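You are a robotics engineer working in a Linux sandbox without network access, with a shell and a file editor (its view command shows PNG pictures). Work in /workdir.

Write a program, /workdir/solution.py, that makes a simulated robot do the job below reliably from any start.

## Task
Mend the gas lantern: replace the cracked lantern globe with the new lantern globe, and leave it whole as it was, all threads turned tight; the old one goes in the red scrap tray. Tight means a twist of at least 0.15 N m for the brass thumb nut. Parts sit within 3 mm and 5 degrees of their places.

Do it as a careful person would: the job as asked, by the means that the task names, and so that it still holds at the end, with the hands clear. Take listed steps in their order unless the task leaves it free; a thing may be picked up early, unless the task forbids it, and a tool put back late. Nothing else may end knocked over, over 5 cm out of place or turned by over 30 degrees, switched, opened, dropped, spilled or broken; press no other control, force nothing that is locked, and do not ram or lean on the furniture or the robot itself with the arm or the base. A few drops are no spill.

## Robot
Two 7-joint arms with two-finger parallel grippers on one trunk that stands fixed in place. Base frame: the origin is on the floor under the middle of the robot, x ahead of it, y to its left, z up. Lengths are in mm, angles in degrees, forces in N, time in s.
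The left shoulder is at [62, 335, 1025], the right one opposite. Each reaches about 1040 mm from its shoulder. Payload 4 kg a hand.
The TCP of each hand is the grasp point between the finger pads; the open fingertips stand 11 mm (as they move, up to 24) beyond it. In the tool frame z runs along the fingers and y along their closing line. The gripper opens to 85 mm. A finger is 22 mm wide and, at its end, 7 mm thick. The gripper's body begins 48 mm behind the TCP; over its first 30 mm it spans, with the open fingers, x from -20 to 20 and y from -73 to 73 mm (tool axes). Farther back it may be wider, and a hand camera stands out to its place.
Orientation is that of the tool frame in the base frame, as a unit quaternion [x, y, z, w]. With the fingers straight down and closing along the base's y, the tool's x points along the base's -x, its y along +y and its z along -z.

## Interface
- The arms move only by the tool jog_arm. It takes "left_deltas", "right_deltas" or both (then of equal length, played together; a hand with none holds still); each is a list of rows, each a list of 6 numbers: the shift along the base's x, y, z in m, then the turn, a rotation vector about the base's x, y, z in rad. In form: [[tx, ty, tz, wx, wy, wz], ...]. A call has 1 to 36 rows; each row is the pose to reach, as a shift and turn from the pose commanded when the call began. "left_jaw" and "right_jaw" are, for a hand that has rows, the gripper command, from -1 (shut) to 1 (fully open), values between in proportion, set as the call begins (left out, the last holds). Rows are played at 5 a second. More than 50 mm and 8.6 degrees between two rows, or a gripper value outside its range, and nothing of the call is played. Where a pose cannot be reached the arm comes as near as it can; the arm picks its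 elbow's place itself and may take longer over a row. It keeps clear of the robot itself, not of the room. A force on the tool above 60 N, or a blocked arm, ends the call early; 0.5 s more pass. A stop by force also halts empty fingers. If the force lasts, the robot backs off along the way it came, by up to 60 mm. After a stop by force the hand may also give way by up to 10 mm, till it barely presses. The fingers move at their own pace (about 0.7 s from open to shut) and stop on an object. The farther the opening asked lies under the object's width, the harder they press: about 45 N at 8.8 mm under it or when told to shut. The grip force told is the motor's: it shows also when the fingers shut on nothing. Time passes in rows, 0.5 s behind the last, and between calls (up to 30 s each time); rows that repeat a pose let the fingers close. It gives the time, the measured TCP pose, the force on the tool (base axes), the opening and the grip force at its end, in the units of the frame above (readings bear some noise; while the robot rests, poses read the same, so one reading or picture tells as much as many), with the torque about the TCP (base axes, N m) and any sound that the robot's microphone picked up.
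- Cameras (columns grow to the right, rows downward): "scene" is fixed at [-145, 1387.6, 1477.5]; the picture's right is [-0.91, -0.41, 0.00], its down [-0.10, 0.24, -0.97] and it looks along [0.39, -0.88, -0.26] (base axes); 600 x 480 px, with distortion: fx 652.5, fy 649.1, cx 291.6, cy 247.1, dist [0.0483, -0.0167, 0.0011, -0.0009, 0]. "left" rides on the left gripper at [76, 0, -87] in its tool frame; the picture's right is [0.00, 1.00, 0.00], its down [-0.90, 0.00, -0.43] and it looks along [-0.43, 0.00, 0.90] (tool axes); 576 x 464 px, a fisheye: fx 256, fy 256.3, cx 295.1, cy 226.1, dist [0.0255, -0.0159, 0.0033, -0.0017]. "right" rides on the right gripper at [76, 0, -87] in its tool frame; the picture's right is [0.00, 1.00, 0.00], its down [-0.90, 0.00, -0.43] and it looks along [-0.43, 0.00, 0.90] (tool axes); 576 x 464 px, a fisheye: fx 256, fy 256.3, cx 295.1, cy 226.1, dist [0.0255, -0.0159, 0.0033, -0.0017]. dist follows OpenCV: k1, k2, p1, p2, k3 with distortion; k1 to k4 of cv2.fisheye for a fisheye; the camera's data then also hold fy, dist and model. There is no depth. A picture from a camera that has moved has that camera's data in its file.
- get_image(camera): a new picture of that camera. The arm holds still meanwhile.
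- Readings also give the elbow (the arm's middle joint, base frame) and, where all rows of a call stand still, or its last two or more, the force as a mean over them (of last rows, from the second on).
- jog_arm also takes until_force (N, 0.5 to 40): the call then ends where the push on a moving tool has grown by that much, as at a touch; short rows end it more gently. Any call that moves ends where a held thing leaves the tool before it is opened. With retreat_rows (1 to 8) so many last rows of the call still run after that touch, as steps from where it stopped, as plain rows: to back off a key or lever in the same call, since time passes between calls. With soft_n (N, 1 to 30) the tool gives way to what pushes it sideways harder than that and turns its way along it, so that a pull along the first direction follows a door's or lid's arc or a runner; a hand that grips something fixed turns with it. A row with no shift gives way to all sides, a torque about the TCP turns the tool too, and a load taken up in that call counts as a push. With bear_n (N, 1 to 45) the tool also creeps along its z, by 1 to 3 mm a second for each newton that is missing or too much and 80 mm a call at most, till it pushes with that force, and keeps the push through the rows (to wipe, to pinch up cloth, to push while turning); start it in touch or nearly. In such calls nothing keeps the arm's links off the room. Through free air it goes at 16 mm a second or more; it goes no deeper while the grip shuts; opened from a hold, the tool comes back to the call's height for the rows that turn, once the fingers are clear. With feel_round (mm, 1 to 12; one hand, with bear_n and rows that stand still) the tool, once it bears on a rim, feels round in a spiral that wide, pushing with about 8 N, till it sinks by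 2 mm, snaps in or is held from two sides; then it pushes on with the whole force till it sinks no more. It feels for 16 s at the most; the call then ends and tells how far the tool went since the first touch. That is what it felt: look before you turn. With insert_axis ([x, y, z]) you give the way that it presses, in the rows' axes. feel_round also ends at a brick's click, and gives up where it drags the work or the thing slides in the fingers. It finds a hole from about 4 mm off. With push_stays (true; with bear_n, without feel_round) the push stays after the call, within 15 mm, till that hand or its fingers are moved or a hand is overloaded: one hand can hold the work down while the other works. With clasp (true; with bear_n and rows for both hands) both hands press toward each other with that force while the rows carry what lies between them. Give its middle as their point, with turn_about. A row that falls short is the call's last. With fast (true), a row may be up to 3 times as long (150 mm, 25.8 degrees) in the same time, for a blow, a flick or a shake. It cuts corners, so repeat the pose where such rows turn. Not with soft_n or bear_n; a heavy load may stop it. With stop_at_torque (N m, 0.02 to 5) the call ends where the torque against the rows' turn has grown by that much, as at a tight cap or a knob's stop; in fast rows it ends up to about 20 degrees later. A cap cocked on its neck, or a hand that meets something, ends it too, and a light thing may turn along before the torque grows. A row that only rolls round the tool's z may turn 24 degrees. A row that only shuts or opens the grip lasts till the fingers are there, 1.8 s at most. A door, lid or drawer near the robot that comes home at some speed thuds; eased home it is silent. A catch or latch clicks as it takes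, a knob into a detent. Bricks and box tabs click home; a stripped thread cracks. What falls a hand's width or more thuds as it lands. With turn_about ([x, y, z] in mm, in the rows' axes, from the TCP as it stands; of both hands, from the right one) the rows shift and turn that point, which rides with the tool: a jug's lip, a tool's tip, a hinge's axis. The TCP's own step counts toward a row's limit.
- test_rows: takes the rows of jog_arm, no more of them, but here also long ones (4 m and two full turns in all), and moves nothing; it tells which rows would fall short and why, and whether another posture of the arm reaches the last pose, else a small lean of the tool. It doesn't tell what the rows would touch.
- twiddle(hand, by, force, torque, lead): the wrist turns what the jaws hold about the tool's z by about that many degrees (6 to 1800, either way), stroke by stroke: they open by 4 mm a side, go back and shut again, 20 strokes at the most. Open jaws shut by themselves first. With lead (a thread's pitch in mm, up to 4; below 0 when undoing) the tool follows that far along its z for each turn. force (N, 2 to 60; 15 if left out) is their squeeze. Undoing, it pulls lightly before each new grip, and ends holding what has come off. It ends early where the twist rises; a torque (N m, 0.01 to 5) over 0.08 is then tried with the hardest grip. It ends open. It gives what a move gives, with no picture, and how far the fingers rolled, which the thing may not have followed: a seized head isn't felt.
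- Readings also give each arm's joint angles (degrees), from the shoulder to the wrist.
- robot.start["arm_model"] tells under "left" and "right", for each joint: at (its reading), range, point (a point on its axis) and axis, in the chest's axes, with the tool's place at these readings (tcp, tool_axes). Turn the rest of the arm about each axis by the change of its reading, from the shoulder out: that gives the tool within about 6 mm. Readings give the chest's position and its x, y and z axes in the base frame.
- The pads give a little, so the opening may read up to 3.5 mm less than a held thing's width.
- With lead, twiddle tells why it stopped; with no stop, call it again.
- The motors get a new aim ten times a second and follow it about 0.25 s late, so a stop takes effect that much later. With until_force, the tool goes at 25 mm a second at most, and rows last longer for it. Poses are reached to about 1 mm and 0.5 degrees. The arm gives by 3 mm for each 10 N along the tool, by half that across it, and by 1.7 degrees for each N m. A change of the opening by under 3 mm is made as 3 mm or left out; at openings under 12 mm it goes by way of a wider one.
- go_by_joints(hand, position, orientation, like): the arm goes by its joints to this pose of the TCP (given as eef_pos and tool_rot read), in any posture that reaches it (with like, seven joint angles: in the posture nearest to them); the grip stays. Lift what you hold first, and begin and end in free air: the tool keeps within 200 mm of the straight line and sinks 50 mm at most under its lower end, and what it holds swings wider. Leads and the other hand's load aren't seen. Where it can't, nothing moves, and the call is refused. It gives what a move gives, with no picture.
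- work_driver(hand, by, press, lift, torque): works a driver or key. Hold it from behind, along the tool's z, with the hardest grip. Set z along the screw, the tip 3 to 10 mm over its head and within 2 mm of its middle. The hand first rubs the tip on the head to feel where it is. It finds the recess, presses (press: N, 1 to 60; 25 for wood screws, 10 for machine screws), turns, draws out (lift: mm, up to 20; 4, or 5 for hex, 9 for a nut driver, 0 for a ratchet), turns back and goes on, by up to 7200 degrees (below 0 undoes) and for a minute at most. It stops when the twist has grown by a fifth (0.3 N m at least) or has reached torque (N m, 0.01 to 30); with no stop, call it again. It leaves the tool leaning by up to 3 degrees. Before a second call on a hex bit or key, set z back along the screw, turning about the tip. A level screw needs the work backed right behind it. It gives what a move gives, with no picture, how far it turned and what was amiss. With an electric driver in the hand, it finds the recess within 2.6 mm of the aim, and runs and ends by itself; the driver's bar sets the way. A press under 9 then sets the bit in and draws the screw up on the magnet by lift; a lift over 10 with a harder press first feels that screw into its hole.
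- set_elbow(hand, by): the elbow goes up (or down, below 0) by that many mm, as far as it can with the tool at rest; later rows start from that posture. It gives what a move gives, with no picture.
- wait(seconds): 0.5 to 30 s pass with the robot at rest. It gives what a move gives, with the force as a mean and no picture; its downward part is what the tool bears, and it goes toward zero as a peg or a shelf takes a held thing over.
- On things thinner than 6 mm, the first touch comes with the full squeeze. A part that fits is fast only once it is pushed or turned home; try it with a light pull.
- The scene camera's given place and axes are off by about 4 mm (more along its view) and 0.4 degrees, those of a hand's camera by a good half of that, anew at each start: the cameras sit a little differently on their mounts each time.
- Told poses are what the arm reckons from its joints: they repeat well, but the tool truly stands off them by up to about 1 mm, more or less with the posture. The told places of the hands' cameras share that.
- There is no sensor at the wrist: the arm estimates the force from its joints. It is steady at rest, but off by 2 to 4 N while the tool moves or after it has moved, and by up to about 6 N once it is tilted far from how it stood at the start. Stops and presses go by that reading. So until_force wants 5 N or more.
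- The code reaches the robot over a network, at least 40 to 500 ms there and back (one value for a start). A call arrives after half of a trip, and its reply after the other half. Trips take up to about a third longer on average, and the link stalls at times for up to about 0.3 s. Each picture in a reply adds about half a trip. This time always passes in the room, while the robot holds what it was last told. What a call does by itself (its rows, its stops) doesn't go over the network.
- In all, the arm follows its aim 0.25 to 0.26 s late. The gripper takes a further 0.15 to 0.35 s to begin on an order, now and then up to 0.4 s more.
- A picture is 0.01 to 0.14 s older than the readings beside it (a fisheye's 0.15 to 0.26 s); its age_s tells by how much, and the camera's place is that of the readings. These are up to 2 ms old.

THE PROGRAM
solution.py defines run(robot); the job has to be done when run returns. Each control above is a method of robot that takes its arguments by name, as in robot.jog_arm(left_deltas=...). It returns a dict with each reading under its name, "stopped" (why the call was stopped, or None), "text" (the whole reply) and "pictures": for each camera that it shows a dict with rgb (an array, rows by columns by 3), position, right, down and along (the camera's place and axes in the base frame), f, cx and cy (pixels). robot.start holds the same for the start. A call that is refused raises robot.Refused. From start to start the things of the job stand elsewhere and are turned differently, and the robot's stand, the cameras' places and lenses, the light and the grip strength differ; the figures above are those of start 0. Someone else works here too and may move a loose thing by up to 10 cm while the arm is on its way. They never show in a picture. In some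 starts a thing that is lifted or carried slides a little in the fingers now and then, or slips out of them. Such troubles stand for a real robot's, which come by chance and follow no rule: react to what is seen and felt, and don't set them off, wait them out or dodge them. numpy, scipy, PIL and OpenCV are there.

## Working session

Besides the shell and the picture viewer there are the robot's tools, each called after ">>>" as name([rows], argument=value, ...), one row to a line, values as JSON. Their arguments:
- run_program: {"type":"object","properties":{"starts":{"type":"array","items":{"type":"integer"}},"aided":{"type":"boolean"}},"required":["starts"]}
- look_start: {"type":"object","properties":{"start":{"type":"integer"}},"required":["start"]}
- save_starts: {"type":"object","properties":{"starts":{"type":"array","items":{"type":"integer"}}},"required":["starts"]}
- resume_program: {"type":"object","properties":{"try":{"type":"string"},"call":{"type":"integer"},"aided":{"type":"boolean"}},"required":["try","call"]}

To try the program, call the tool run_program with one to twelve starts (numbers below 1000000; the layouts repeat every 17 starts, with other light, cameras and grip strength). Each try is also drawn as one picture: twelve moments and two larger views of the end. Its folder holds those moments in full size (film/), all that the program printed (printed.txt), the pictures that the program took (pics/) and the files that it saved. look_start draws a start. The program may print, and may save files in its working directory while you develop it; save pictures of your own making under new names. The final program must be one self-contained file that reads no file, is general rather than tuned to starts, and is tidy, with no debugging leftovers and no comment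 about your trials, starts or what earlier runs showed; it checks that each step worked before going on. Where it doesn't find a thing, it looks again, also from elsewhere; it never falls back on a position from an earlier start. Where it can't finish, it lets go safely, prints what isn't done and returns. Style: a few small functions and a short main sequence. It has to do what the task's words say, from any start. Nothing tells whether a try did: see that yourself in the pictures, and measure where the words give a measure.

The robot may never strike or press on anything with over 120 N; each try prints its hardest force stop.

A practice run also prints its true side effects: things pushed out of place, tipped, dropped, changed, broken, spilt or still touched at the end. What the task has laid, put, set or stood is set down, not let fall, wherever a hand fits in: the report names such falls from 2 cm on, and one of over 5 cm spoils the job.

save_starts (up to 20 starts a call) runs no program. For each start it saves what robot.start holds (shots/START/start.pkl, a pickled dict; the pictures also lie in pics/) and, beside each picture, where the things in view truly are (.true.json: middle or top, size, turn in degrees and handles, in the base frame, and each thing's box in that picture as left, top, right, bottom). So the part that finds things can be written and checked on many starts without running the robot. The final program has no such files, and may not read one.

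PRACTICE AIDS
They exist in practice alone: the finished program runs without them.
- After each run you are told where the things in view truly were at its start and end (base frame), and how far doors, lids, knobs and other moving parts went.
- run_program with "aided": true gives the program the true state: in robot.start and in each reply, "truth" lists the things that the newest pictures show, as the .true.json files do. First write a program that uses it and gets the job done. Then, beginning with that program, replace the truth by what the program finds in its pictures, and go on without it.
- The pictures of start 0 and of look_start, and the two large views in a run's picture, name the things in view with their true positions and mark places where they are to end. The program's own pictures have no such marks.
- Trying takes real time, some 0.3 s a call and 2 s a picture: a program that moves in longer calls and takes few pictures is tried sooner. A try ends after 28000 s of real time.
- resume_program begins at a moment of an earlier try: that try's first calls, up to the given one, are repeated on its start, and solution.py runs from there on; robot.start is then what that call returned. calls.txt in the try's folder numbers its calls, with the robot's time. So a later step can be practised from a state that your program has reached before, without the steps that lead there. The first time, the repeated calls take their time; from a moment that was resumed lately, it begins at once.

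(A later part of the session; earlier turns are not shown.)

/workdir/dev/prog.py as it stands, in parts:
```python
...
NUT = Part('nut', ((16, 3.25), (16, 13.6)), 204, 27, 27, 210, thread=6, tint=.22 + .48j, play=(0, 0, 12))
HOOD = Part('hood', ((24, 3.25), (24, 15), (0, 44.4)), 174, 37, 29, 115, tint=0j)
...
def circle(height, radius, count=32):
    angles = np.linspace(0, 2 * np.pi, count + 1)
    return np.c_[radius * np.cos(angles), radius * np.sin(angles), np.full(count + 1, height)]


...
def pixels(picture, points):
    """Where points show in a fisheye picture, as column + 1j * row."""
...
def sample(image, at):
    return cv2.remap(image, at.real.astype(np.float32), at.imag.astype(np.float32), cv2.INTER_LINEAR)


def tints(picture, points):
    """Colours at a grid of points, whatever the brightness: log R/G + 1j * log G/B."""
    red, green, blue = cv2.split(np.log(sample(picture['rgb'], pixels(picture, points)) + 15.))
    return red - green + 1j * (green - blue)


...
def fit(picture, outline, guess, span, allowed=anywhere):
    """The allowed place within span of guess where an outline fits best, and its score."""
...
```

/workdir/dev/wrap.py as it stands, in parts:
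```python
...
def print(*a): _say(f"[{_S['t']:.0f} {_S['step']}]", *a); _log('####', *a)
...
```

>>> run_program(starts=[2013,2014,2015,2016,2017,2018,2019,2020,2021,2022,2023,2024], aided=true)

```text
start 2013: the program ran to its end; ended at 678 s after 348 calls; force stops 0; side effects: none; picture: runs/050_start2013/film.png
truly, at the start (base frame, mm): new lantern globe middle [579.0, -235.0, 894.0], turned 31.0 degrees; lantern hood middle [605.0, -100.0, 1046.0], turned -90.0 degrees; brass thumb nut middle [605.0, -100.0, 1066.0], turned -90.0 degrees; cracked lantern globe middle [605.0, -100.0, 1006.0], turned -90.0 degrees; red scrap tray top [651.0, 92.0, 864.0], turned -89.0 degrees; purple gas lantern middle [605.0, -100.0, 964.0], turned -90.0 degrees; red scrap tray middle [651.0, 92.0, 872.0], turned -89.0 degrees
truly, at the end (base frame, mm): new lantern globe middle [604.0, -99.0, 1006.0], turned 31.0 degrees; lantern hood middle [604.0, -100.0, 1046.0], turned -95.0 degrees; brass thumb nut middle [604.0, -99.0, 1066.0], turned 68.0 degrees; cracked lantern globe middle [639.0, 89.0, 898.0], turned -90.0 degrees; red scrap tray top [651.0, 92.0, 864.0], turned -89.0 degrees; purple gas lantern middle [604.0, -99.0, 964.0], turned -90.0 degrees; lantern leaflet middle [794.0, -230.0, 993.0], turned -90.0 degrees
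truly, parts that move: roti press handle turns from 0 (shut) to 80 (open) degrees: -0 at the start, -0 to -0 on the way, -0 at the end; pressure lamp air pump slides from 0 (shut) to 35 (open) mm: -0 at the start, -0 to -0 on the way, -0 at the end; pressure lamp spark button slides from 0 (shut) to 4 (open) mm: -0 at the start, -0 to -0 on the way, -0 at the end; coconut press plate slides from 0 (shut) to 122 (open) mm: 0 at the start, 0 to 0 on the way, 0 at the end; pressure lamp fuel valve turns from 0 (shut) to 120 (open) degrees: 0 at the start, 0 to 0 on the way, 0 at the end
[678 withdraw ] cam [ 1.4  3.1 -0.7] bench 860.1 pics 67 margins [(0.16, 'hood', 33), (0.19, 'hood', 31)] cpu 22

start 2014: the program ran to its end; ended at 717 s after 354 calls; force stops 0; side effects: none; picture: runs/050_start2014/film.png
truly, at the start (base frame, mm): new lantern globe middle [618.0, -253.0, 894.0], turned -83.0 degrees; lantern hood middle [605.0, -100.0, 1046.0], turned -90.0 degrees; brass thumb nut middle [605.0, -100.0, 1066.0], turned -90.0 degrees; cracked lantern globe middle [605.0, -100.0, 1006.0], turned -90.0 degrees; red scrap tray top [655.0, 98.0, 864.0], turned -61.0 degrees; purple gas lantern middle [605.0, -100.0, 964.0], turned -90.0 degrees; red scrap tray middle [655.0, 98.0, 872.0], turned -61.0 degrees
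truly, at the end (base frame, mm): new lantern globe middle [603.0, -102.0, 1006.0], turned -82.0 degrees; lantern hood middle [603.0, -101.0, 1046.0], turned -94.0 degrees; brass thumb nut middle [603.0, -101.0, 1066.0], turned 68.0 degrees; cracked lantern globe middle [651.0, 96.0, 898.0], turned -91.0 degrees; red scrap tray top [655.0, 98.0, 864.0], turned -61.0 degrees; purple gas lantern middle [603.0, -101.0, 964.0], turned -91.0 degrees; lantern leaflet middle [783.0, -234.0, 993.0], turned -89.0 degrees
truly, parts that move: roti press handle turns from 0 (shut) to 80 (open) degrees: -0 at the start, -0 to -0 on the way, -0 at the end; pressure lamp air pump slides from 0 (shut) to 35 (open) mm: -0 at the start, -0 to -0 on the way, -0 at the end; pressure lamp spark button slides from 0 (shut) to 4 (open) mm: -0 at the start, -0 to -0 on the way, -0 at the end; coconut press plate slides from 0 (shut) to 122 (open) mm: 0 at the start, 0 to 0 on the way, 0 at the end; pressure lamp fuel valve turns from 0 (shut) to 120 (open) degrees: 0 at the start, 0 to 0 on the way, 0 at the end
[717 withdraw ] cam [-0.4  1.7 -0.6] bench 859.9 pics 70 margins [(0.16, 'hood', 34), (0.2, 'new globe', 50)] cpu 29

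start 2015: the program ran to its end; ended at 791 s after 349 calls; force stops 0; side effects: none; picture: runs/050_start2015/film.png
truly, at the start (base frame, mm): new lantern globe middle [545.0, -242.0, 894.0], turned -13.0 degrees; lantern hood middle [555.0, -100.0, 1046.0], turned -90.0 degrees; brass thumb nut middle [555.0, -100.0, 1066.0], turned -90.0 degrees; cracked lantern globe middle [555.0, -100.0, 1006.0], turned -90.0 degrees; red scrap tray top [554.0, 128.0, 864.0], turned -109.0 degrees; purple gas lantern middle [555.0, -100.0, 964.0], turned -90.0 degrees; red scrap tray middle [554.0, 128.0, 872.0], turned -109.0 degrees
truly, at the end (base frame, mm): new lantern globe middle [553.0, -100.0, 1006.0], turned -14.0 degrees; lantern hood middle [553.0, -100.0, 1046.0], turned -93.0 degrees; brass thumb nut middle [553.0, -100.0, 1066.0], turned 70.0 degrees; cracked lantern globe middle [552.0, 123.0, 898.0], turned -90.0 degrees; red scrap tray top [554.0, 128.0, 864.0], turned -109.0 degrees; purple gas lantern middle [553.0, -100.0, 964.0], turned -90.0 degrees; lantern leaflet middle [744.0, -230.0, 993.0], turned -90.0 degrees
truly, parts that move: roti press handle turns from 0 (shut) to 80 (open) degrees: -0 at the start, -0 to -0 on the way, -0 at the end; pressure lamp air pump slides from 0 (shut) to 35 (open) mm: -0 at the start, -0 to -0 on the way, -0 at the end; pressure lamp spark button slides from 0 (shut) to 4 (open) mm: -0 at the start, -0 to -0 on the way, -0 at the end; coconut press plate slides from 0 (shut) to 122 (open) mm: 0 at the start, 0 to 0 on the way, 0 at the end; pressure lamp fuel valve turns from 0 (shut) to 120 (open) degrees: 0 at the start, 0 to 0 on the way, 0 at the end
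[791 withdraw ] cam [-0.4 -0.5 -2.1] bench 859.6 pics 68 margins [(0.21, 'new globe', 48), (0.22, 'hood', 33)] cpu 29

start 2016: the program ran to its end; ended at 778 s after 352 calls; force stops 0; side effects: none; picture: runs/050_start2016/film.png
truly, at the start (base frame, mm): new lantern globe middle [556.0, -172.0, 894.0], turned 67.0 degrees; lantern hood middle [555.0, -50.0, 1046.0], turned -90.0 degrees; brass thumb nut middle [555.0, -50.0, 1066.0], turned -90.0 degrees; cracked lantern globe middle [555.0, -50.0, 1006.0], turned -90.0 degrees; red scrap tray top [553.0, 190.0, 864.0], turned -78.0 degrees; purple gas lantern middle [555.0, -50.0, 964.0], turned -90.0 degrees; red scrap tray middle [553.0, 190.0, 872.0], turned -78.0 degrees
truly, at the end (base frame, mm): new lantern globe middle [553.0, -50.0, 1006.0], turned 67.0 degrees; lantern hood middle [553.0, -52.0, 1046.0], turned -90.0 degrees; brass thumb nut middle [553.0, -51.0, 1066.0], turned 67.0 degrees; cracked lantern globe middle [549.0, 184.0, 898.0], turned -91.0 degrees; red scrap tray top [553.0, 190.0, 864.0], turned -78.0 degrees; purple gas lantern middle [553.0, -51.0, 964.0], turned -91.0 degrees; lantern leaflet middle [744.0, -180.0, 993.0], turned -90.0 degrees; red scrap tray middle [553.0, 190.0, 872.0], turned -78.0 degrees
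truly, parts that move: roti press handle turns from 0 (shut) to 80 (open) degrees: -0 at the start, -0 to -0 on the way, -0 at the end; pressure lamp air pump slides from 0 (shut) to 35 (open) mm: -0 at the start, -0 to -0 on the way, -0 at the end; pressure lamp spark button slides from 0 (shut) to 4 (open) mm: -0 at the start, -0 to -0 on the way, -0 at the end; coconut press plate slides from 0 (shut) to 122 (open) mm: 0 at the start, 0 to 0 on the way, 0 at the end; pressure lamp fuel valve turns from 0 (shut) to 120 (open) degrees: 0 at the start, 0 to 0 on the way, 0 at the end
[778 withdraw ] cam [-3.6 -1.4  1.6] bench 859.1 pics 69 margins [(0.2, 'hood', 33), (0.25, 'new globe', 25)] cpu 30

start 2017: the program ran to its end; ended at 698 s after 345 calls; force stops 0; side effects: none; picture: runs/050_start2017/film.png
truly, at the start (base frame, mm): new lantern globe middle [527.0, -262.0, 894.0], turned -146.0 degrees; lantern hood middle [505.0, -50.0, 1046.0], turned -90.0 degrees; brass thumb nut middle [505.0, -50.0, 1066.0], turned -90.0 degrees; cracked lantern globe middle [505.0, -50.0, 1006.0], turned -90.0 degrees; red scrap tray top [600.0, 179.0, 864.0], turned -99.0 degrees; purple gas lantern middle [505.0, -50.0, 964.0], turned -90.0 degrees; red scrap tray middle [600.0, 179.0, 872.0], turned -99.0 degrees; lantern leaflet middle [690.0, -187.0, 993.0], turned -92.0 degrees
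truly, at the end (base frame, mm): new lantern globe middle [507.0, -48.0, 1006.0], turned -146.0 degrees; lantern hood middle [508.0, -49.0, 1046.0], turned -86.0 degrees; brass thumb nut middle [508.0, -48.0, 1066.0], turned 75.0 degrees; cracked lantern globe middle [594.0, 169.0, 898.0], turned -90.0 degrees; red scrap tray top [600.0, 179.0, 864.0], turned -99.0 degrees; purple gas lantern middle [508.0, -48.0, 964.0], turned -90.0 degrees; lantern leaflet middle [690.0, -187.0, 993.0], turned -92.0 degrees
truly, parts that move: roti press handle turns from 0 (shut) to 80 (open) degrees: -0 at the start, -0 to -0 on the way, -0 at the end; pressure lamp air pump slides from 0 (shut) to 35 (open) mm: -0 at the start, -0 to -0 on the way, -0 at the end; pressure lamp spark button slides from 0 (shut) to 4 (open) mm: -0 at the start, -0 to -0 on the way, -0 at the end; pressure lamp fuel valve turns from 0 (shut) to 120 (open) degrees: 0 at the start, 0 to 0 on the way, 0 at the end; coconut press plate slides from 0 (shut) to 122 (open) mm: 0 at the start, 0 to 0 on the way, 0 at the end; coconut press screw wheel turns from 0 (shut) to 360 (open) degrees: 0 at the start, 0 to 0 on the way, 0 at the end
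[698 withdraw ] cam [-1.9  2.4  2.5] bench 859.5 pics 66 margins [(0.14, 'hood', 32), (0.17, 'new globe', 46)] cpu 30

start 2018: the program ran to its end; ended at 730 s after 347 calls; force stops 0; side effects: none; picture: runs/050_start2018/film.png
truly, at the start (base frame, mm): new lantern globe middle [508.0, -160.0, 894.0], turned -101.0 degrees; lantern hood middle [505.0, -50.0, 1046.0], turned -90.0 degrees; brass thumb nut middle [505.0, -50.0, 1066.0], turned -90.0 degrees; cracked lantern globe middle [505.0, -50.0, 1006.0], turned -90.0 degrees; red scrap tray top [593.0, 121.0, 864.0], turned -85.0 degrees; purple gas lantern middle [505.0, -50.0, 964.0], turned -90.0 degrees; red scrap tray middle [593.0, 121.0, 872.0], turned -85.0 degrees
truly, at the end (base frame, mm): new lantern globe middle [506.0, -51.0, 1006.0], turned -101.0 degrees; lantern hood middle [505.0, -50.0, 1046.0], turned -85.0 degrees; brass thumb nut middle [505.0, -50.0, 1066.0], turned 76.0 degrees; cracked lantern globe middle [583.0, 116.0, 898.0], turned -90.0 degrees; red scrap tray top [593.0, 121.0, 864.0], turned -85.0 degrees; purple gas lantern middle [505.0, -50.0, 964.0], turned -90.0 degrees; lantern leaflet middle [694.0, -180.0, 993.0], turned -90.0 degrees
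truly, parts that move: roti press handle turns from 0 (shut) to 80 (open) degrees: -0 at the start, -0 to -0 on the way, -0 at the end; pressure lamp air pump slides from 0 (shut) to 35 (open) mm: -0 at the start, -0 to -0 on the way, -0 at the end; pressure lamp spark button slides from 0 (shut) to 4 (open) mm: -0 at the start, -0 to -0 on the way, -0 at the end; coconut press plate slides from 0 (shut) to 122 (open) mm: 0 at the start, 0 to 0 on the way, 0 at the end; pressure lamp fuel valve turns from 0 (shut) to 120 (open) degrees: 0 at the start, 0 to 0 on the way, 0 at the end
[730 withdraw ] cam [-1.5  0.2  2.4] bench 859.5 pics 67 margins [(0.2, 'hood', 33), (0.21, 'new globe', 47)] cpu 31

start 2019: the program ran to its end; ended at 702 s after 382 calls; force stops 0; side effects: none; picture: runs/050_start2019/film.png
truly, at the start (base frame, mm): new lantern globe middle [497.0, -207.0, 894.0], turned -3.0 degrees; lantern hood middle [505.0, -50.0, 1046.0], turned -90.0 degrees; brass thumb nut middle [505.0, -50.0, 1066.0], turned -90.0 degrees; cracked lantern globe middle [505.0, -50.0, 1006.0], turned -90.0 degrees; red scrap tray top [600.0, 125.0, 864.0], turned -91.0 degrees; purple gas lantern middle [505.0, -50.0, 964.0], turned -90.0 degrees; red scrap tray middle [600.0, 125.0, 872.0], turned -91.0 degrees; lantern leaflet middle [694.0, -180.0, 993.0], turned -90.0 degrees
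truly, at the end (base frame, mm): new lantern globe middle [504.0, -51.0, 1006.0], turned 0.0 degrees; lantern hood middle [506.0, -51.0, 1046.0], turned -91.0 degrees; brass thumb nut middle [506.0, -50.0, 1066.0], turned 65.0 degrees; cracked lantern globe middle [593.0, 123.0, 898.0], turned -90.0 degrees; red scrap tray top [600.0, 125.0, 864.0], turned -91.0 degrees; purple gas lantern middle [506.0, -50.0, 964.0], turned -90.0 degrees; lantern leaflet middle [694.0, -180.0, 993.0], turned -90.0 degrees
truly, parts that move: roti press handle turns from 0 (shut) to 80 (open) degrees: -0 at the start, -0 to -0 on the way, -0 at the end; pressure lamp air pump slides from 0 (shut) to 35 (open) mm: -0 at the start, -0 to -0 on the way, -0 at the end; pressure lamp spark button slides from 0 (shut) to 4 (open) mm: -0 at the start, -0 to -0 on the way, -0 at the end; coconut press plate slides from 0 (shut) to 122 (open) mm: 0 at the start, 0 to 0 on the way, 0 at the end; pressure lamp fuel valve turns from 0 (shut) to 120 (open) degrees: 0 at the start, 0 to 0 on the way, 0 at the end
[458 screw_on_nut ] TCP [  -0.2 -113.5   76.2]
[458 screw_on_nut ] Mishap: the nut slipped out.
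[702 withdraw ] cam [-1.5 -1.6  4.1] bench 859.6 pics 78 margins [(0.16, 'new globe', 48), (0.17, 'new globe', 44)] cpu 31

start 2020: the program ran to its end; ended at 675 s after 347 calls; force stops 0; side effects: none; picture: runs/050_start2020/film.png
truly, at the start (base frame, mm): new lantern globe middle [526.0, -131.0, 894.0], turned -166.0 degrees; lantern hood middle [505.0, 0.0, 1046.0], turned -90.0 degrees; brass thumb nut middle [505.0, 0.0, 1066.0], turned -90.0 degrees; cracked lantern globe middle [505.0, 0.0, 1006.0], turned -90.0 degrees; red scrap tray top [603.0, 183.0, 864.0], turned -82.0 degrees; purple gas lantern middle [505.0, 0.0, 964.0], turned -90.0 degrees; lantern leaflet middle [692.0, -134.0, 993.0], turned -90.0 degrees; red scrap tray middle [603.0, 183.0, 872.0], turned -82.0 degrees
truly, at the end (base frame, mm): new lantern globe middle [506.0, 2.0, 1006.0], turned -166.0 degrees; lantern hood middle [507.0, 1.0, 1046.0], turned -91.0 degrees; brass thumb nut middle [507.0, 1.0, 1066.0], turned 81.0 degrees; cracked lantern globe middle [596.0, 177.0, 898.0], turned -87.0 degrees; red scrap tray top [603.0, 183.0, 864.0], turned -82.0 degrees; purple gas lantern middle [507.0, 1.0, 964.0], turned -90.0 degrees; lantern leaflet middle [692.0, -134.0, 993.0], turned -90.0 degrees
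truly, parts that move: roti press handle turns from 0 (shut) to 80 (open) degrees: -0 at the start, -0 to -0 on the way, -0 at the end; pressure lamp air pump slides from 0 (shut) to 35 (open) mm: -0 at the start, -0 to -0 on the way, -0 at the end; pressure lamp spark button slides from 0 (shut) to 4 (open) mm: -0 at the start, -0 to -0 on the way, -0 at the end; pressure lamp fuel valve turns from 0 (shut) to 120 (open) degrees: 0 at the start, 0 to 0 on the way, 0 at the end; coconut press plate slides from 0 (shut) to 122 (open) mm: 0 at the start, 0 to 0 on the way, 0 at the end
[343 scrap cracked globe] SLIDE [  0.1   0.6 -15.2]
[675 withdraw ] cam [2.5 0.4 3. ] bench 860.0 pics 67 margins [(0.16, 'hood', 33), (0.16, 'new globe', 47)] cpu 23

start 2021: the program ran to its end; ended at 733 s after 325 calls; force stops 0; side effects: none; picture: runs/050_start2021/film.png
truly, at the start (base frame, mm): new lantern globe middle [543.0, -119.0, 894.0], turned -150.0 degrees; lantern hood middle [555.0, 0.0, 1046.0], turned -90.0 degrees; brass thumb nut middle [555.0, 0.0, 1066.0], turned -90.0 degrees; cracked lantern globe middle [555.0, 0.0, 1006.0], turned -90.0 degrees; red scrap tray top [534.0, 160.0, 864.0], turned -93.0 degrees; red scrap tray middle [534.0, 160.0, 872.0], turned -93.0 degrees; purple gas lantern middle [555.0, 0.0, 964.0], turned -90.0 degrees
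truly, at the end (base frame, mm): new lantern globe middle [554.0, 1.0, 1006.0], turned -148.0 degrees; lantern hood middle [553.0, 1.0, 1046.0], turned -90.0 degrees; brass thumb nut middle [554.0, 1.0, 1066.0], turned 88.0 degrees; cracked lantern globe middle [531.0, 156.0, 898.0], turned -90.0 degrees; red scrap tray top [534.0, 160.0, 864.0], turned -93.0 degrees; purple gas lantern middle [554.0, 1.0, 964.0], turned -90.0 degrees; lantern leaflet middle [739.0, -134.0, 993.0], turned -92.0 degrees; red scrap tray middle [534.0, 160.0, 872.0], turned -93.0 degrees
truly, parts that move: roti press handle turns from 0 (shut) to 80 (open) degrees: -0 at the start, -0 to -0 on the way, -0 at the end; pressure lamp air pump slides from 0 (shut) to 35 (open) mm: -0 at the start, -0 to -0 on the way, -0 at the end; pressure lamp spark button slides from 0 (shut) to 4 (open) mm: -0 at the start, -0 to -0 on the way, -0 at the end; pressure lamp fuel valve turns from 0 (shut) to 120 (open) degrees: 0 at the start, 0 to 0 on the way, 0 at the end
[434 seat hood] MISS 13.6
[733 withdraw ] cam [-0.2  1.6  0.6] bench 859.5 pics 69 margins [(0.12, 'hood', 33), (0.19, 'cracked globe', 37)] cpu 29

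start 2022: the program ran to its end; ended at 847 s after 401 calls; force stops 0; side effects: none; picture: runs/050_start2022/film.png
truly, at the start (base frame, mm): new lantern globe middle [476.0, -181.0, 894.0], turned 26.0 degrees; lantern hood middle [505.0, -50.0, 1046.0], turned -90.0 degrees; brass thumb nut middle [505.0, -50.0, 1066.0], turned -90.0 degrees; cracked lantern globe middle [505.0, -50.0, 1006.0], turned -90.0 degrees; red scrap tray top [558.0, 159.0, 864.0], turned -112.0 degrees; purple gas lantern middle [505.0, -50.0, 964.0], turned -90.0 degrees; red scrap tray middle [558.0, 159.0, 872.0], turned -112.0 degrees; lantern leaflet middle [694.0, -180.0, 993.0], turned -90.0 degrees
truly, at the end (base frame, mm): new lantern globe middle [507.0, -48.0, 1006.0], turned 27.0 degrees; lantern hood middle [507.0, -49.0, 1046.0], turned -86.0 degrees; brass thumb nut middle [507.0, -49.0, 1066.0], turned 77.0 degrees; cracked lantern globe middle [554.0, 155.0, 898.0], turned -90.0 degrees; red scrap tray top [558.0, 159.0, 864.0], turned -112.0 degrees; purple gas lantern middle [507.0, -49.0, 964.0], turned -90.0 degrees; lantern leaflet middle [694.0, -180.0, 993.0], turned -90.0 degrees
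truly, parts that move: roti press handle turns from 0 (shut) to 80 (open) degrees: -0 at the start, -0 to -0 on the way, -0 at the end; pressure lamp air pump slides from 0 (shut) to 35 (open) mm: -0 at the start, -0 to -0 on the way, -0 at the end; pressure lamp spark button slides from 0 (shut) to 4 (open) mm: -0 at the start, -0 to -0 on the way, -0 at the end; coconut press plate slides from 0 (shut) to 122 (open) mm: 0 at the start, 0 to 0 on the way, 0 at the end; coconut press screw wheel turns from 0 (shut) to 360 (open) degrees: 0 at the start, 0 to 0 on the way, 0 at the end; pressure lamp fuel valve turns from 0 (shut) to 120 (open) degrees: 0 at the start, 0 to 0 on the way, 0 at the end
[60 survey ] Mishap: the nut was lost from sight.
[626 screw_on_nut ] Mishap: the nut was not found.
[847 withdraw ] cam [ 2.4  0.  -1.3] bench 859.5 pics 89 margins [(0.15, 'hood', 41), (0.2, 'new globe', 53)] cpu 35

start 2023: the program ran to its end; ended at 687 s after 347 calls; force stops 0; side effects: none; picture: runs/050_start2023/film.png
truly, at the start (base frame, mm): new lantern globe middle [477.0, -134.0, 894.0], turned -145.0 degrees; lantern hood middle [505.0, 0.0, 1046.0], turned -90.0 degrees; brass thumb nut middle [505.0, 0.0, 1066.0], turned -90.0 degrees; cracked lantern globe middle [505.0, 0.0, 1006.0], turned -90.0 degrees; red scrap tray top [596.0, 181.0, 864.0], turned -101.0 degrees; purple gas lantern middle [505.0, 0.0, 964.0], turned -90.0 degrees; red scrap tray middle [596.0, 181.0, 872.0], turned -101.0 degrees; lantern leaflet middle [694.0, -130.0, 993.0], turned -90.0 degrees
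truly, at the end (base frame, mm): new lantern globe middle [507.0, 1.0, 1006.0], turned -137.0 degrees; lantern hood middle [507.0, 1.0, 1046.0], turned -80.0 degrees; brass thumb nut middle [507.0, 1.0, 1066.0], turned 79.0 degrees; cracked lantern globe middle [588.0, 171.0, 898.0], turned -90.0 degrees; red scrap tray top [596.0, 181.0, 864.0], turned -101.0 degrees; purple gas lantern middle [507.0, 1.0, 964.0], turned -89.0 degrees; lantern leaflet middle [694.0, -130.0, 993.0], turned -90.0 degrees
truly, parts that move: roti press handle turns from 0 (shut) to 80 (open) degrees: -0 at the start, -0 to -0 on the way, -0 at the end; pressure lamp air pump slides from 0 (shut) to 35 (open) mm: -0 at the start, -0 to -0 on the way, -0 at the end; pressure lamp spark button slides from 0 (shut) to 4 (open) mm: -0 at the start, -0 to -0 on the way, -0 at the end; pressure lamp fuel valve turns from 0 (shut) to 120 (open) degrees: 0 at the start, 0 to 0 on the way, 0 at the end; coconut press plate slides from 0 (shut) to 122 (open) mm: 0 at the start, 0 to 0 on the way, 0 at the end; coconut press screw wheel turns from 0 (shut) to 360 (open) degrees: 0 at the start, 0 to 0 on the way, 0 at the end
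[88 park new globe] SLIDE [  2.    0.9 -23.3]
[687 withdraw ] cam [-0.2 -0.2  2.6] bench 859.4 pics 67 margins [(0.18, 'new globe', 47), (0.19, 'hood', 33)] cpu 31

start 2024: the program ran to its end; ended at 1057 s after 435 calls; force stops 0; side effects: none; picture: runs/050_start2024/film.png
truly, at the start (base frame, mm): new lantern globe middle [532.0, -86.0, 894.0], turned 141.0 degrees; lantern hood middle [505.0, 50.0, 1046.0], turned -90.0 degrees; brass thumb nut middle [505.0, 50.0, 1066.0], turned -90.0 degrees; cracked lantern globe middle [505.0, 50.0, 1006.0], turned -90.0 degrees; red scrap tray top [532.0, 266.0, 864.0], turned -55.0 degrees; purple gas lantern middle [505.0, 50.0, 964.0], turned -90.0 degrees; red scrap tray middle [532.0, 266.0, 872.0], turned -55.0 degrees; lantern leaflet middle [694.0, -80.0, 993.0], turned -90.0 degrees
truly, at the end (base frame, mm): new lantern globe middle [503.0, 58.0, 1006.0], turned 78.0 degrees; lantern hood middle [503.0, 57.0, 1046.0], turned -91.0 degrees; brass thumb nut middle [504.0, 58.0, 1066.0], turned 80.0 degrees; cracked lantern globe middle [530.0, 262.0, 898.0], turned -90.0 degrees; red scrap tray top [532.0, 266.0, 864.0], turned -55.0 degrees; purple gas lantern middle [504.0, 58.0, 964.0], turned -91.0 degrees; red scrap tray middle [532.0, 266.0, 872.0], turned -55.0 degrees; lantern leaflet middle [694.0, -80.0, 993.0], turned -90.0 degrees
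truly, parts that move: roti press handle turns from 0 (shut) to 80 (open) degrees: -0 at the start, -0 to -0 on the way, -0 at the end; pressure lamp air pump slides from 0 (shut) to 35 (open) mm: -0 at the start, -0 to -0 on the way, -0 at the end; pressure lamp spark button slides from 0 (shut) to 4 (open) mm: -0 at the start, -0 to -0 on the way, -0 at the end; pressure lamp fuel valve turns from 0 (shut) to 120 (open) degrees: 0 at the start, 0 to 0 on the way, 0 at the end; coconut press plate slides from 0 (shut) to 122 (open) mm: 0 at the start, 0 to 0 on the way, 0 at the end
[506 seat new globe] SLIDE [ -1.5  -0.6 -35.8]
[520 seat new globe] MISS 6.4
[534 seat new globe] MISS 6.2
[547 seat new globe] MISS 6.5
[561 seat new globe] MISS 5.9
[575 seat new globe] MISS 7.0
[589 seat new globe] MISS 6.3
[603 seat new globe] MISS 5.8
[616 seat new globe] MISS 5.7
[616 seat new globe] Mishap: the new globe does not go down on its seat.
[765 screw_on_nut ] Mishap: the nut is no longer where it was.
[1057 withdraw ] cam [0.5 0.1 3. ] bench 859.3 pics 89 margins [(0.08, 'new globe', 49), (0.15, 'new globe', 50)] cpu 42
```

```bash
cd /workdir; L=runs/050_start2022/log.txt; n=$(grep -n "####.*lost from" $L | head -1 | cut -d: -f1); sed -n "$((n-16)),$((n+1))p" $L | cut -c1-200; echo ...; n=$(grep -n "####.*not found" $L | head -1 | cut -d: -f1); sed -n "$((n-42)),$((n+22))p" $L | grep -v "^    top [012]" | cut -c1-170
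```

```text
    sight nut (10, 10, 0) [ 503.   -51.9 1057.7] 1.37 err [-2.  -1.9 -0.3] tilt 0 age 0
c16 44.5 r [ 442.    -5.2 1108. ] h-37 l-0 w 47.6 F [ 1.1 -1.5  0.2] j [ 52  27  22  61 -10  94 -70]   
  pic 5 call 17
    sight nut (10, 10, 0) [ 503.   -49.  1057.7] 1.38 err [-2.   1.  -0.3] tilt 0 age 0
c18 48.0 r [ 503.   -52.3 1107.8] h-117 l-0 w 47.6 F [ 0.5  1.  -0.1] j [  51   32   40   56  -20   97 -136]   
  pic 6 call 19
    sight nut (10, 10, 0) [ 505.8  -49.  1057.7] 1.23 err [ 0.8  1.  -0.3] tilt 0 age 0
c20 52.2 r [ 502.   -51.5 1107.5] h-17 l0 w 47.6 F [0.5 0.7 0.3] j [ 41  30  18  56  -8  95 -44]   
  pic 7 call 21
    sight nut (10, 10, 0) [ 503.2  -50.3 1057.7] 1.18 err [-1.8 -0.3 -0.3] tilt 0 age 0
c22 56.3 r [ 503.   -51.  1108.2] h83 l-0 w 47.6 F [-0.6 -0.4 -0.3] j [31 30 -3 55  2 95 50]   
  pic 8 call 23
    sight nut (10, 10, 0) [ 504.3  -52.7 1057.7] 1.26 err [-0.7 -2.7 -0.3] tilt 0 age 0
c24 60.4 r [ 502.7  -51.6 1107.1] h-177 l0 w 47.6 F [ 0.8 -0.5 -0.1] j [ 22  32 -22  54  12  96 143]   
  pic 9 call 25
    sight nut (10, 10, 0) None 1.20 true [ 505.  -50. 1058.] tilt 0 age 0
#### Mishap: the nut was lost from sight.
c26 62.4 r [ 502.5  -51.5 1107.6] h-177 l0 w 67.6 F [ 0.9 -0.5  0.1] j [ 22  32 -22  54  12  96 143]   
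...
c297 584.8 r [ 505.5 -261.5  890.1] h-68 l-0 w 27.6 F [-0.1 -0.3 -1.2] j [ 23  30  21 100 -13  53 -64]   
c298 587.6 r [ 504.9 -260.9  906.8] h-68 l-0 w 27.6 F [ 1.1 -0.4 -1.1] j [ 23  28  22  98 -12  56 -65] {'until_force': 6}  
c299 588.6 r [ 505.  -261.1  909.2] h-68 l-0 w 27.6 F [ 0.9 -0.3 -1.7] j [ 23  28  22  98 -12  56 -65]   
c300 591.8 r [ 506.4  -50.9 1117.2] h-68 l-0 w 27.6 F [0.5 0.2 0.3] j [ 42  31  23  53 -12  98 -92]   
c301 592.8 r [ 506.6  -50.9 1107.2] h-68 l-0 w 27.6 F [ 0.8 -0.2  0.6] j [ 43  31  22  55 -12  96 -92]   
  pic 73 call 302
    sight nut (3, 3, 0) [ 505.6  -50.2 1081. ] 1.42 err [-0.4 -0.2 -1. ] tilt 0 age 0
    gauge nut [ 0.2 -0.   0.7] True
c303 594.3 r [ 507.   -49.8 1106.1] h-68 l-0 w 27.6 F [ 0.3 -1.   0.1] j [ 43  31  22  55 -12  96 -92]   
c304 596.8 r [ 507.3  -50.6 1089.9] h-68 l-0 w 27.6 F [1.8 0.7 0.3] j [ 43  31  22  58 -11  93 -92] {'until_force': 6} STOP 
c305 598.4 r [ 507.3  -50.6 1089.8] h-68 l-0 w 27.6 F [2.1 0.7 0. ] j [ 43  31  22  58 -11  93 -92] {'until_force': 6} STOP 
    lower nut [  0.   0. 204.] 0.1 signed 0.1
c306 600.0 r [ 506.5  -50.  1089.7] h-68 l-0 w 47.1 F [1.4 0.5 0.5] j [ 43  31  22  58 -11  93 -92]   
c307 601.2 r [ 506.2  -50.7 1127.3] h-68 l-0 w 47.1 F [-0.3  0.6 -0.2] j [ 42  31  22  51 -12 100 -93]   
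c308 605.0 r [ 441.8  -90.8 1128.3] h33 l0 w 85.1 F [0.6 0.1 0.9] j [33 19  2 69  0 92  1]   
  pic 74 call 309
    top tip [506.7 -50.1 859.5] 1.18 ('err', array([-0.3, -1.1]), 0)
    sight nut (5, 5, 6) None 1.45 true [ 507.  -49. 1064.] tilt 0 age 0
c310 606.6 r [ 442.1  -90.4 1126.9] h33 l0 w 85.1 F [0.8 0.4 0.3] j [33 19  2 69  0 92  1]   
  pic 75 call 311
    sight nut (130, 150, 0) None 0.70 true [ 507.  -49. 1064.] tilt 0 age 0
c312 608.5 r [ 375.1  -96.4 1127.2] h37 l0 w 85.1 F [1.9 0.2 1.2] j [35 11 -1 80  0 90  1]   
  pic 76 call 313
    sight nut (130, 150, 0) None 0.68 true [ 507.  -49. 1064.] tilt 0 age 0
c314 610.8 r [ 450.8    9.4 1127.5] h41 l-1 w 85.1 F [ 0.5 -0.9  0. ] j [40 30 -2 51  1 99  0]   
  pic 77 call 315
    sight nut (130, 150, 0) None 0.69 true [ 507.  -49. 1064.] tilt 0 age 0
c316 613.8 r [ 435.9 -188.7 1128. ] h22 l1 w 85.1 F [ 0.8  0.5 -0.4] j [23 12  4 78 -1 90  2]   
  pic 78 call 317
    sight nut (130, 150, 0) None 0.55 true [ 507.  -49. 1064.] tilt 0 age 0
c318 618.0 r [ 492.3  153.2 1128.4] h48 l30 w 85.1 F [-1.1  0.1  0.4] j [45 26 -5 66  4 59 -2]   
  pic 79 call 319
    sight nut (130, 150, 0) None 0.72 true [ 507.  -49. 1064.] tilt 0 age 0
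c320 622.9 r [ 411.5 -281.  1127.3] h9 l-0 w 85.1 F [ 0.7 -0.3  0.7] j [18  5 11 86 -1 89  3]   
  pic 80 call 321
    sight nut (130, 150, 0) None 0.60 true [ 507.  -49. 1064.] tilt 0 age 0
c322 625.8 r [ 431.2 -363.3 1127.4] h-5 l-0 w 85.1 F [ 1.2 -0.2  0. ] j [ 9  8 18 83 -3 89  4]   
  pic 81 call 323
    sight nut (130, 150, 0) None 0.58 true [ 507.  -49. 1064.] tilt 0 age 0
#### Mishap: the nut was not found.
c324 627.6 l [ 330.2  379.9 1200.1] h125 l-20 w 85.1 F [-0.3  1.   1. ] j [-25  -8   7  89 -19  98 -96]   
c325 628.6 l [ 330.2  379.9 1200.1] h125 l-20 w 85.1 F [-0.3  0.9  1. ] j [-25  -8   7  89 -19  98 -96]   
c326 631.2 r [ 441.8  -90.7 1126.7] h33 l0 w 85.1 F [ 1.2 -1.4 -0.3] j [34 19  3 69 -1 92  2]   
  pic 82 call 327
    top tip [507.2 -50.9 859.5] 1.13 ('err', array([ 0.2, -1.9]), 0)
    sight nut (5, 5, 6) [ 507.   -50.9 1064.4] 1.45 err [-0.  -1.9  0.4] tilt 0 age 0
c328 632.8 l [ 330.2  379.8 1200.1] h125 l-20 w 85.1 F [-0.8  2.   0.4] j [-25  -8   7  89 -19  98 -96]   
c329 633.8 l [ 330.1  379.7 1200. ] h125 l-20 w 85.1 F [0.  1.9 0.7] j [-25  -9   7  89 -19  97 -96]   
c330 634.9 r [ 443.3  -92.4 1128.5] h33 l0 w 85.1 F [ 0.3 -0.2  0.4] j [34 19  3 68 -1 93  2]   
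  pic 83 call 331
    top tip [506.5 -50.1 859.5] 1.11 ('err', array([-0.5, -1.1]), 0)
c332 638.0 l [ 400.6  100.1 1116.1] h125 l-50 w 85.1 F [-0.9  0.9  1.5] j [-10 -11 -16 124 -59  46 -96]   
c333 639.1 r [ 443.   -90.9 1127.2] h33 l-0 w 85.1 F [ 0.8 -0.7  0.7] j [34 19  3 68 -1 93  2]   
  pic 84 call 334
```

```bash
cd /workdir; L=runs/050_start2024/log.txt; n=$(grep -n "####.*SLIDE" $L | head -1 | cut -d: -f1); sed -n "$((n-8)),$((n+26))p" $L | cut -c1-190; echo ...; n=$(grep -n "####.*no longer" $L | head -1 | cut -d: -f1); sed -n "$((n-14)),$((n+1))p" $L | grep -v "^    top [012]" | cut -c1-170; grep "top tip" $L | awk '{print $3,$4,$5}' | tr '\n' ';' | cut -c1-900
```

```text
c216 497.4 r [ 505.2 -259.3  911.3] h28 l30 w 57.7 F [ 0.9 -0.7 -0.3] j [ 19  16  23 127 -64  23  87]   
c217 499.8 r [ 504.5 -258.4  930.2] h28 l30 w 57.7 F [ 0.7 -0.2 -1.3] j [ 22  14  26 126 -56  25  78] {'until_force': 6}  
c218 501.3 r [ 504.5 -258.4  929.5] h28 l30 w 57.7 F [ 1.1 -1.2 -0.5] j [ 22  14  26 126 -56  25  78]   
c219 505.3 r [ 505.5   51.4 1137.8] h28 l30 w 57.4 F [ 1.5 -2.6 -0.7] j [ 77  21  48  78 -13  59  -4]   
c220 506.5 r [ 505.3   50.7 1128.2] h28 l30 w 57.4 F [ 1.1 -1.6 -0.5] j [ 77  21  48  79 -13  57  -3]   
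  pic 49 call 221
    sight new globe (3, 3, 0) [ 504.1   50.  1044.4] 0.80 err [ 0.1  4.  -1.6] tilt 5 age 0
    gauge new globe [ -1.5  -0.6 -35.8] True
#### SLIDE [ -1.5  -0.6 -35.8]
c222 510.5 r [ 506.2   51.9 1164.4] h28 l30 w 57.4 F [ 1.5  0.9 -1.1] j [ 76  20  48  73 -13  63  -4]   
c223 518.2 r [ 506.9   51.8 1061.4] h28 l30 w 57.4 F [0.4 0.  0.9] j [ 76  23  46  89 -16  45  -2] {'until_force': 6} STOP 
c224 519.9 r [ 507.3   51.7 1061.5] h28 l30 w 57.4 F [-0.1  0.1  0.6] j [ 76  23  45  89 -15  45  -2] {'until_force': 6} STOP 
    lower new globe [  0.   0. 112.] 6.4 signed 6.4
#### MISS 6.4
c225 521.5 r [ 506.5   50.  1164. ] h28 l30 w 57.4 F [ 1.  -0.1 -0.8] j [ 75  20  46  73 -12  63  -4]   
  pic 50 call 226
    sight new globe (3, 3, 0) [ 505.1   49.9 1080.1] 0.87 err [ 0.1  2.9 -0.9] tilt 5 age 0
    gauge new globe [ 0.3  0.6 -0.1] True
c227 524.2 r [ 507.    52.  1164.4] h28 l30 w 57.4 F [ 0.3 -0.3 -0.4] j [ 75  20  46  73 -12  63  -4]   
c228 531.9 r [ 506.7   51.4 1061.5] h28 l30 w 57.4 F [ 0.  -0.8 -0.4] j [ 76  22  44  89 -15  45  -2] {'until_force': 6} STOP 
c229 533.6 r [ 506.5   51.8 1061.4] h28 l30 w 57.4 F [ 0.1 -0.5 -1. ] j [ 76  22  44  89 -15  45  -2] {'until_force': 6} STOP 
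    lower new globe [  0.   0. 112.] 6.2 signed 6.2
#### MISS 6.2
c230 535.1 r [ 505.8   50.1 1164.2] h28 l30 w 57.4 F [ 0.5 -0.1 -0.9] j [ 74  20  45  73 -11  63  -5]   
  pic 51 call 231
    sight new globe (3, 3, 0) [ 504.6   49.4 1080.6] 0.87 err [ 0.6  3.4 -1.4] tilt 5 age 0
    gauge new globe [ 0.2 -0.7  0.2] True
c232 537.9 r [ 507.3   52.9 1163.8] h28 l30 w 57.4 F [ 0.7 -0.7 -0.8] j [ 74  20  45  72 -11  63  -5]   
c233 545.6 r [ 508.    53.5 1061.4] h28 l30 w 57.4 F [ 0.9 -0.8 -0.1] j [ 75  23  43  89 -14  45  -3] {'until_force': 6} STOP 
c234 547.3 r [ 508.1   53.1 1061.4] h28 l30 w 57.4 F [ 0.6 -0.3 -0.4] j [ 75  22  43  88 -14  45  -3] {'until_force': 6} STOP 
    lower new globe [  0.7   1.2 112. ] 6.5 signed 6.5
#### MISS 6.5
c235 548.9 r [ 505.8   51.8 1163.3] h28 l30 w 57.4 F [ 1.2 -0.4 -2.1] j [ 74  20  44  73 -10  63  -5]   
  pic 52 call 236
    sight new globe (3, 3, 0) [ 504.8   51.  1079.5] 0.87 err [-0.2  3.  -1.5] tilt 5 age 0
...
    sight nut (130, 150, 0) [ 506.7 -158.4  859.3] 1.47 err [ 0.7  1.6 -0.7] tilt 0 age 0
c323 754.4 r [ 448.5   10.  1127.5] h42 l0 w 85.1 F [-0.1 -2.5  1. ] j [ 51  29  20  53 -10  99   7]   
  pic 72 call 324
    top tip [505.1  58.4 859.3] 1.16 ('err', array([1.1, 0.4]), 0)
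c325 757.7 r [ 435.6 -187.7 1127.5] h22 l1 w 85.1 F [ 0.9 -0.4  0.8] j [42 12 28 79 -6 90  8]   
  pic 73 call 326
    sight nut (130, 150, 0) [ 506.9 -158.5  859.3] 1.44 err [ 0.9  1.5 -0.7] tilt 0 age 0
c327 762.4 r [ 506.9 -158.3 1127. ] h-72 l-0 w 47.4 F [-0.5  0.1 -0.2] j [ 47  26  48  64 -20  97 -78]   
c328 764.6 r [ 506.8 -158.3  926.5] h-72 l-0 w 47.4 F [-0.1 -0.1  0.1] j [ 48  34  44  92 -25  65 -71]   
  pic 74 call 329
    sight nut (12, 12, 0) None 0.29 true [552. -95. 860.] tilt 0 age 0
#### Mishap: the nut is no longer where it was.
c330 767.1 r [ 506.7 -158.2  926.9] h-72 l-0 w 67.3 F [0.1 0.2 0.3] j [ 48  34  44  92 -25  65 -71]   
[504.9 50.3 860.;[505.5 50.5 859.3];[505.6 50.2 859.3];[505.5 50.3 859.3];[505.4 50.3 859.3];[505.4 50.6 859.3];[505.6 50.6 859.3];[505.6 50.7 859.3];[505.6 50.4 859.3];[505.2 50.7 859.3];[505.4 50.9 859.3];[504.6 58.3 859.3];[504.6 58.7 859.3];[504.6 58.7 859.3];[505.1 58.7 859.3];[505.1 58.4 859.3];[504.9 58.5 859.3];[504.2 57.8 859.3];[504.3 57.7 859.3];[504.1 57.8 859.3];[504.2 57.9 859.3];[504.4 57.8 859.3];[504.5 57.8 859.3];[504.2 58.4 859.3];
```

```bash
cd /workdir; cat > dev/t_tint.py <<'E'
import sys,re,glob,pickle,os; sys.path.insert(0,'dev')
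from prog import *
np.set_printoptions(suppress=True,precision=2)
def load(d,n):
    q=pickle.load(open(f'{d}/q{n:03d}.pkl','rb')); pic=dict(q['pic']); pic['rgb']=cv2.imread(f'{d}/q{n:03d}.png')[...,::-1].copy()
    pic['position']=np.array(pic['position'])+Rotation.from_quat(q['read']['right_tool_rot']).apply(q['err']); return pic
out=[]
for d in sorted(glob.glob('runs/0[2-5]*')):
    if not os.path.exists(d+'/log.txt') or not os.path.exists(d+'/q050.pkl'): continue
    n=0; rows={'nut':[], 'hood':[]}
    for l in open(d+'/log.txt'):
        m=re.match(r'\s+pic (\d+)',l)
        if m: n=int(m[1])
        m=re.match(r'\s+sight (nut|hood) \(.*?\) \[(.*?)\] ([\d.]+)',l)
        if m and float(m[3])>.9:
            part=NUT if m[1]=='nut' else HOOD; pic=load(d,n); p=np.array(m[2].split(),float)
            t=tints(pic,p+circle(part.height,9)[None]); rgb=np.median(sample(pic['rgb'],pixels(pic,p+circle(part.height,9)[None]))[0],0)
            rows[m[1]].append((np.median(abs(t-part.tint)),np.median(t.real),np.median(t.imag),*rgb,n))
    a,b=np.array(rows['nut']),np.array(rows['hood']); out.append((d,a,b))
pickle.dump(out,open('dev/tint.pkl','wb'))
out.sort(key=lambda o:-o[1][:,0].max())
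print(len(out))
for d,a,b in out[:8]+out[-2:]: print(d[5:],'nut max',a[:,0].max().round(2),'re',a[:,1].min().round(2),a[:,1].max().round(2),'im',a[:,2].min().round(2),a[:,2].max().round(2),'rgb',a[a[:,0].argmax(),3:],'| hood',b[:,0].max().round(2),np.median(b[:,1:3],0))
A=np.vstack([o[1] for o in out]); B=np.vstack([o[2] for o in out])
print('nut re',np.percentile(A[:,1],[0,1,50,99,100]),'im',np.percentile(A[:,2],[0,1,50,99,100]))
print('hood re',np.percentile(B[:,1],[0,1,50,99,100]),'im',np.percentile(B[:,2],[0,1,50,99,100]), 'dist',B[:,0].max())
for n,p in ((9,[505,-50,1058]),(74,[506.7,-50.1,1064])):
    pic=load('runs/050_start2022',n); p,s=fit(pic,NUT.outline,np.array(p,float),(6,6,0)); t=tints(pic,p+circle(16,9)[None]); print(n,s,np.median(t.real),np.median(t.imag),np.median(sample(pic['rgb'],pixels(pic,p+circle(16,9)[None]))[0],0))
cv2.imwrite('dev/v.png',np.hstack([cv2.imread(f'runs/050_start2022/q{n:03d}.png') for n in (9,74,82)]))
E
python dev/t_tint.py
```

```text
47
050_start2022 nut max 0.2 re 0.03 0.28 im 0.44 0.49 rgb [255. 248. 152.  14.] | hood 0.06 [-0.02 -0.02]
041_start117 nut max 0.15 re 0.09 0.26 im 0.41 0.49 rgb [225. 206. 131.   8.] | hood 0.07 [-0.05 -0.03]Traceback (most recent call last):
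  File "/workdir/dev/t_tint.py", line 23, in <module>
    for d,a,b in out[:8]+out[-2:]: print(d[5:],'nut max',a[:,0].max().round(2),'re',a[:,1].min().round(2),a[:,1].max().round(2),'im',a[:,2].min().round(2),a[:,2].max().round(2),'rgb',a[a[:,0].argmax(),3:],'| hood',b[:,0].max().round(2),np.median(b[:,1:3],0))
                                                                                                                                                                                                                      ~^^^^^
IndexError: too many indices for array: array is 1-dimensional, but 2 were indexed
```

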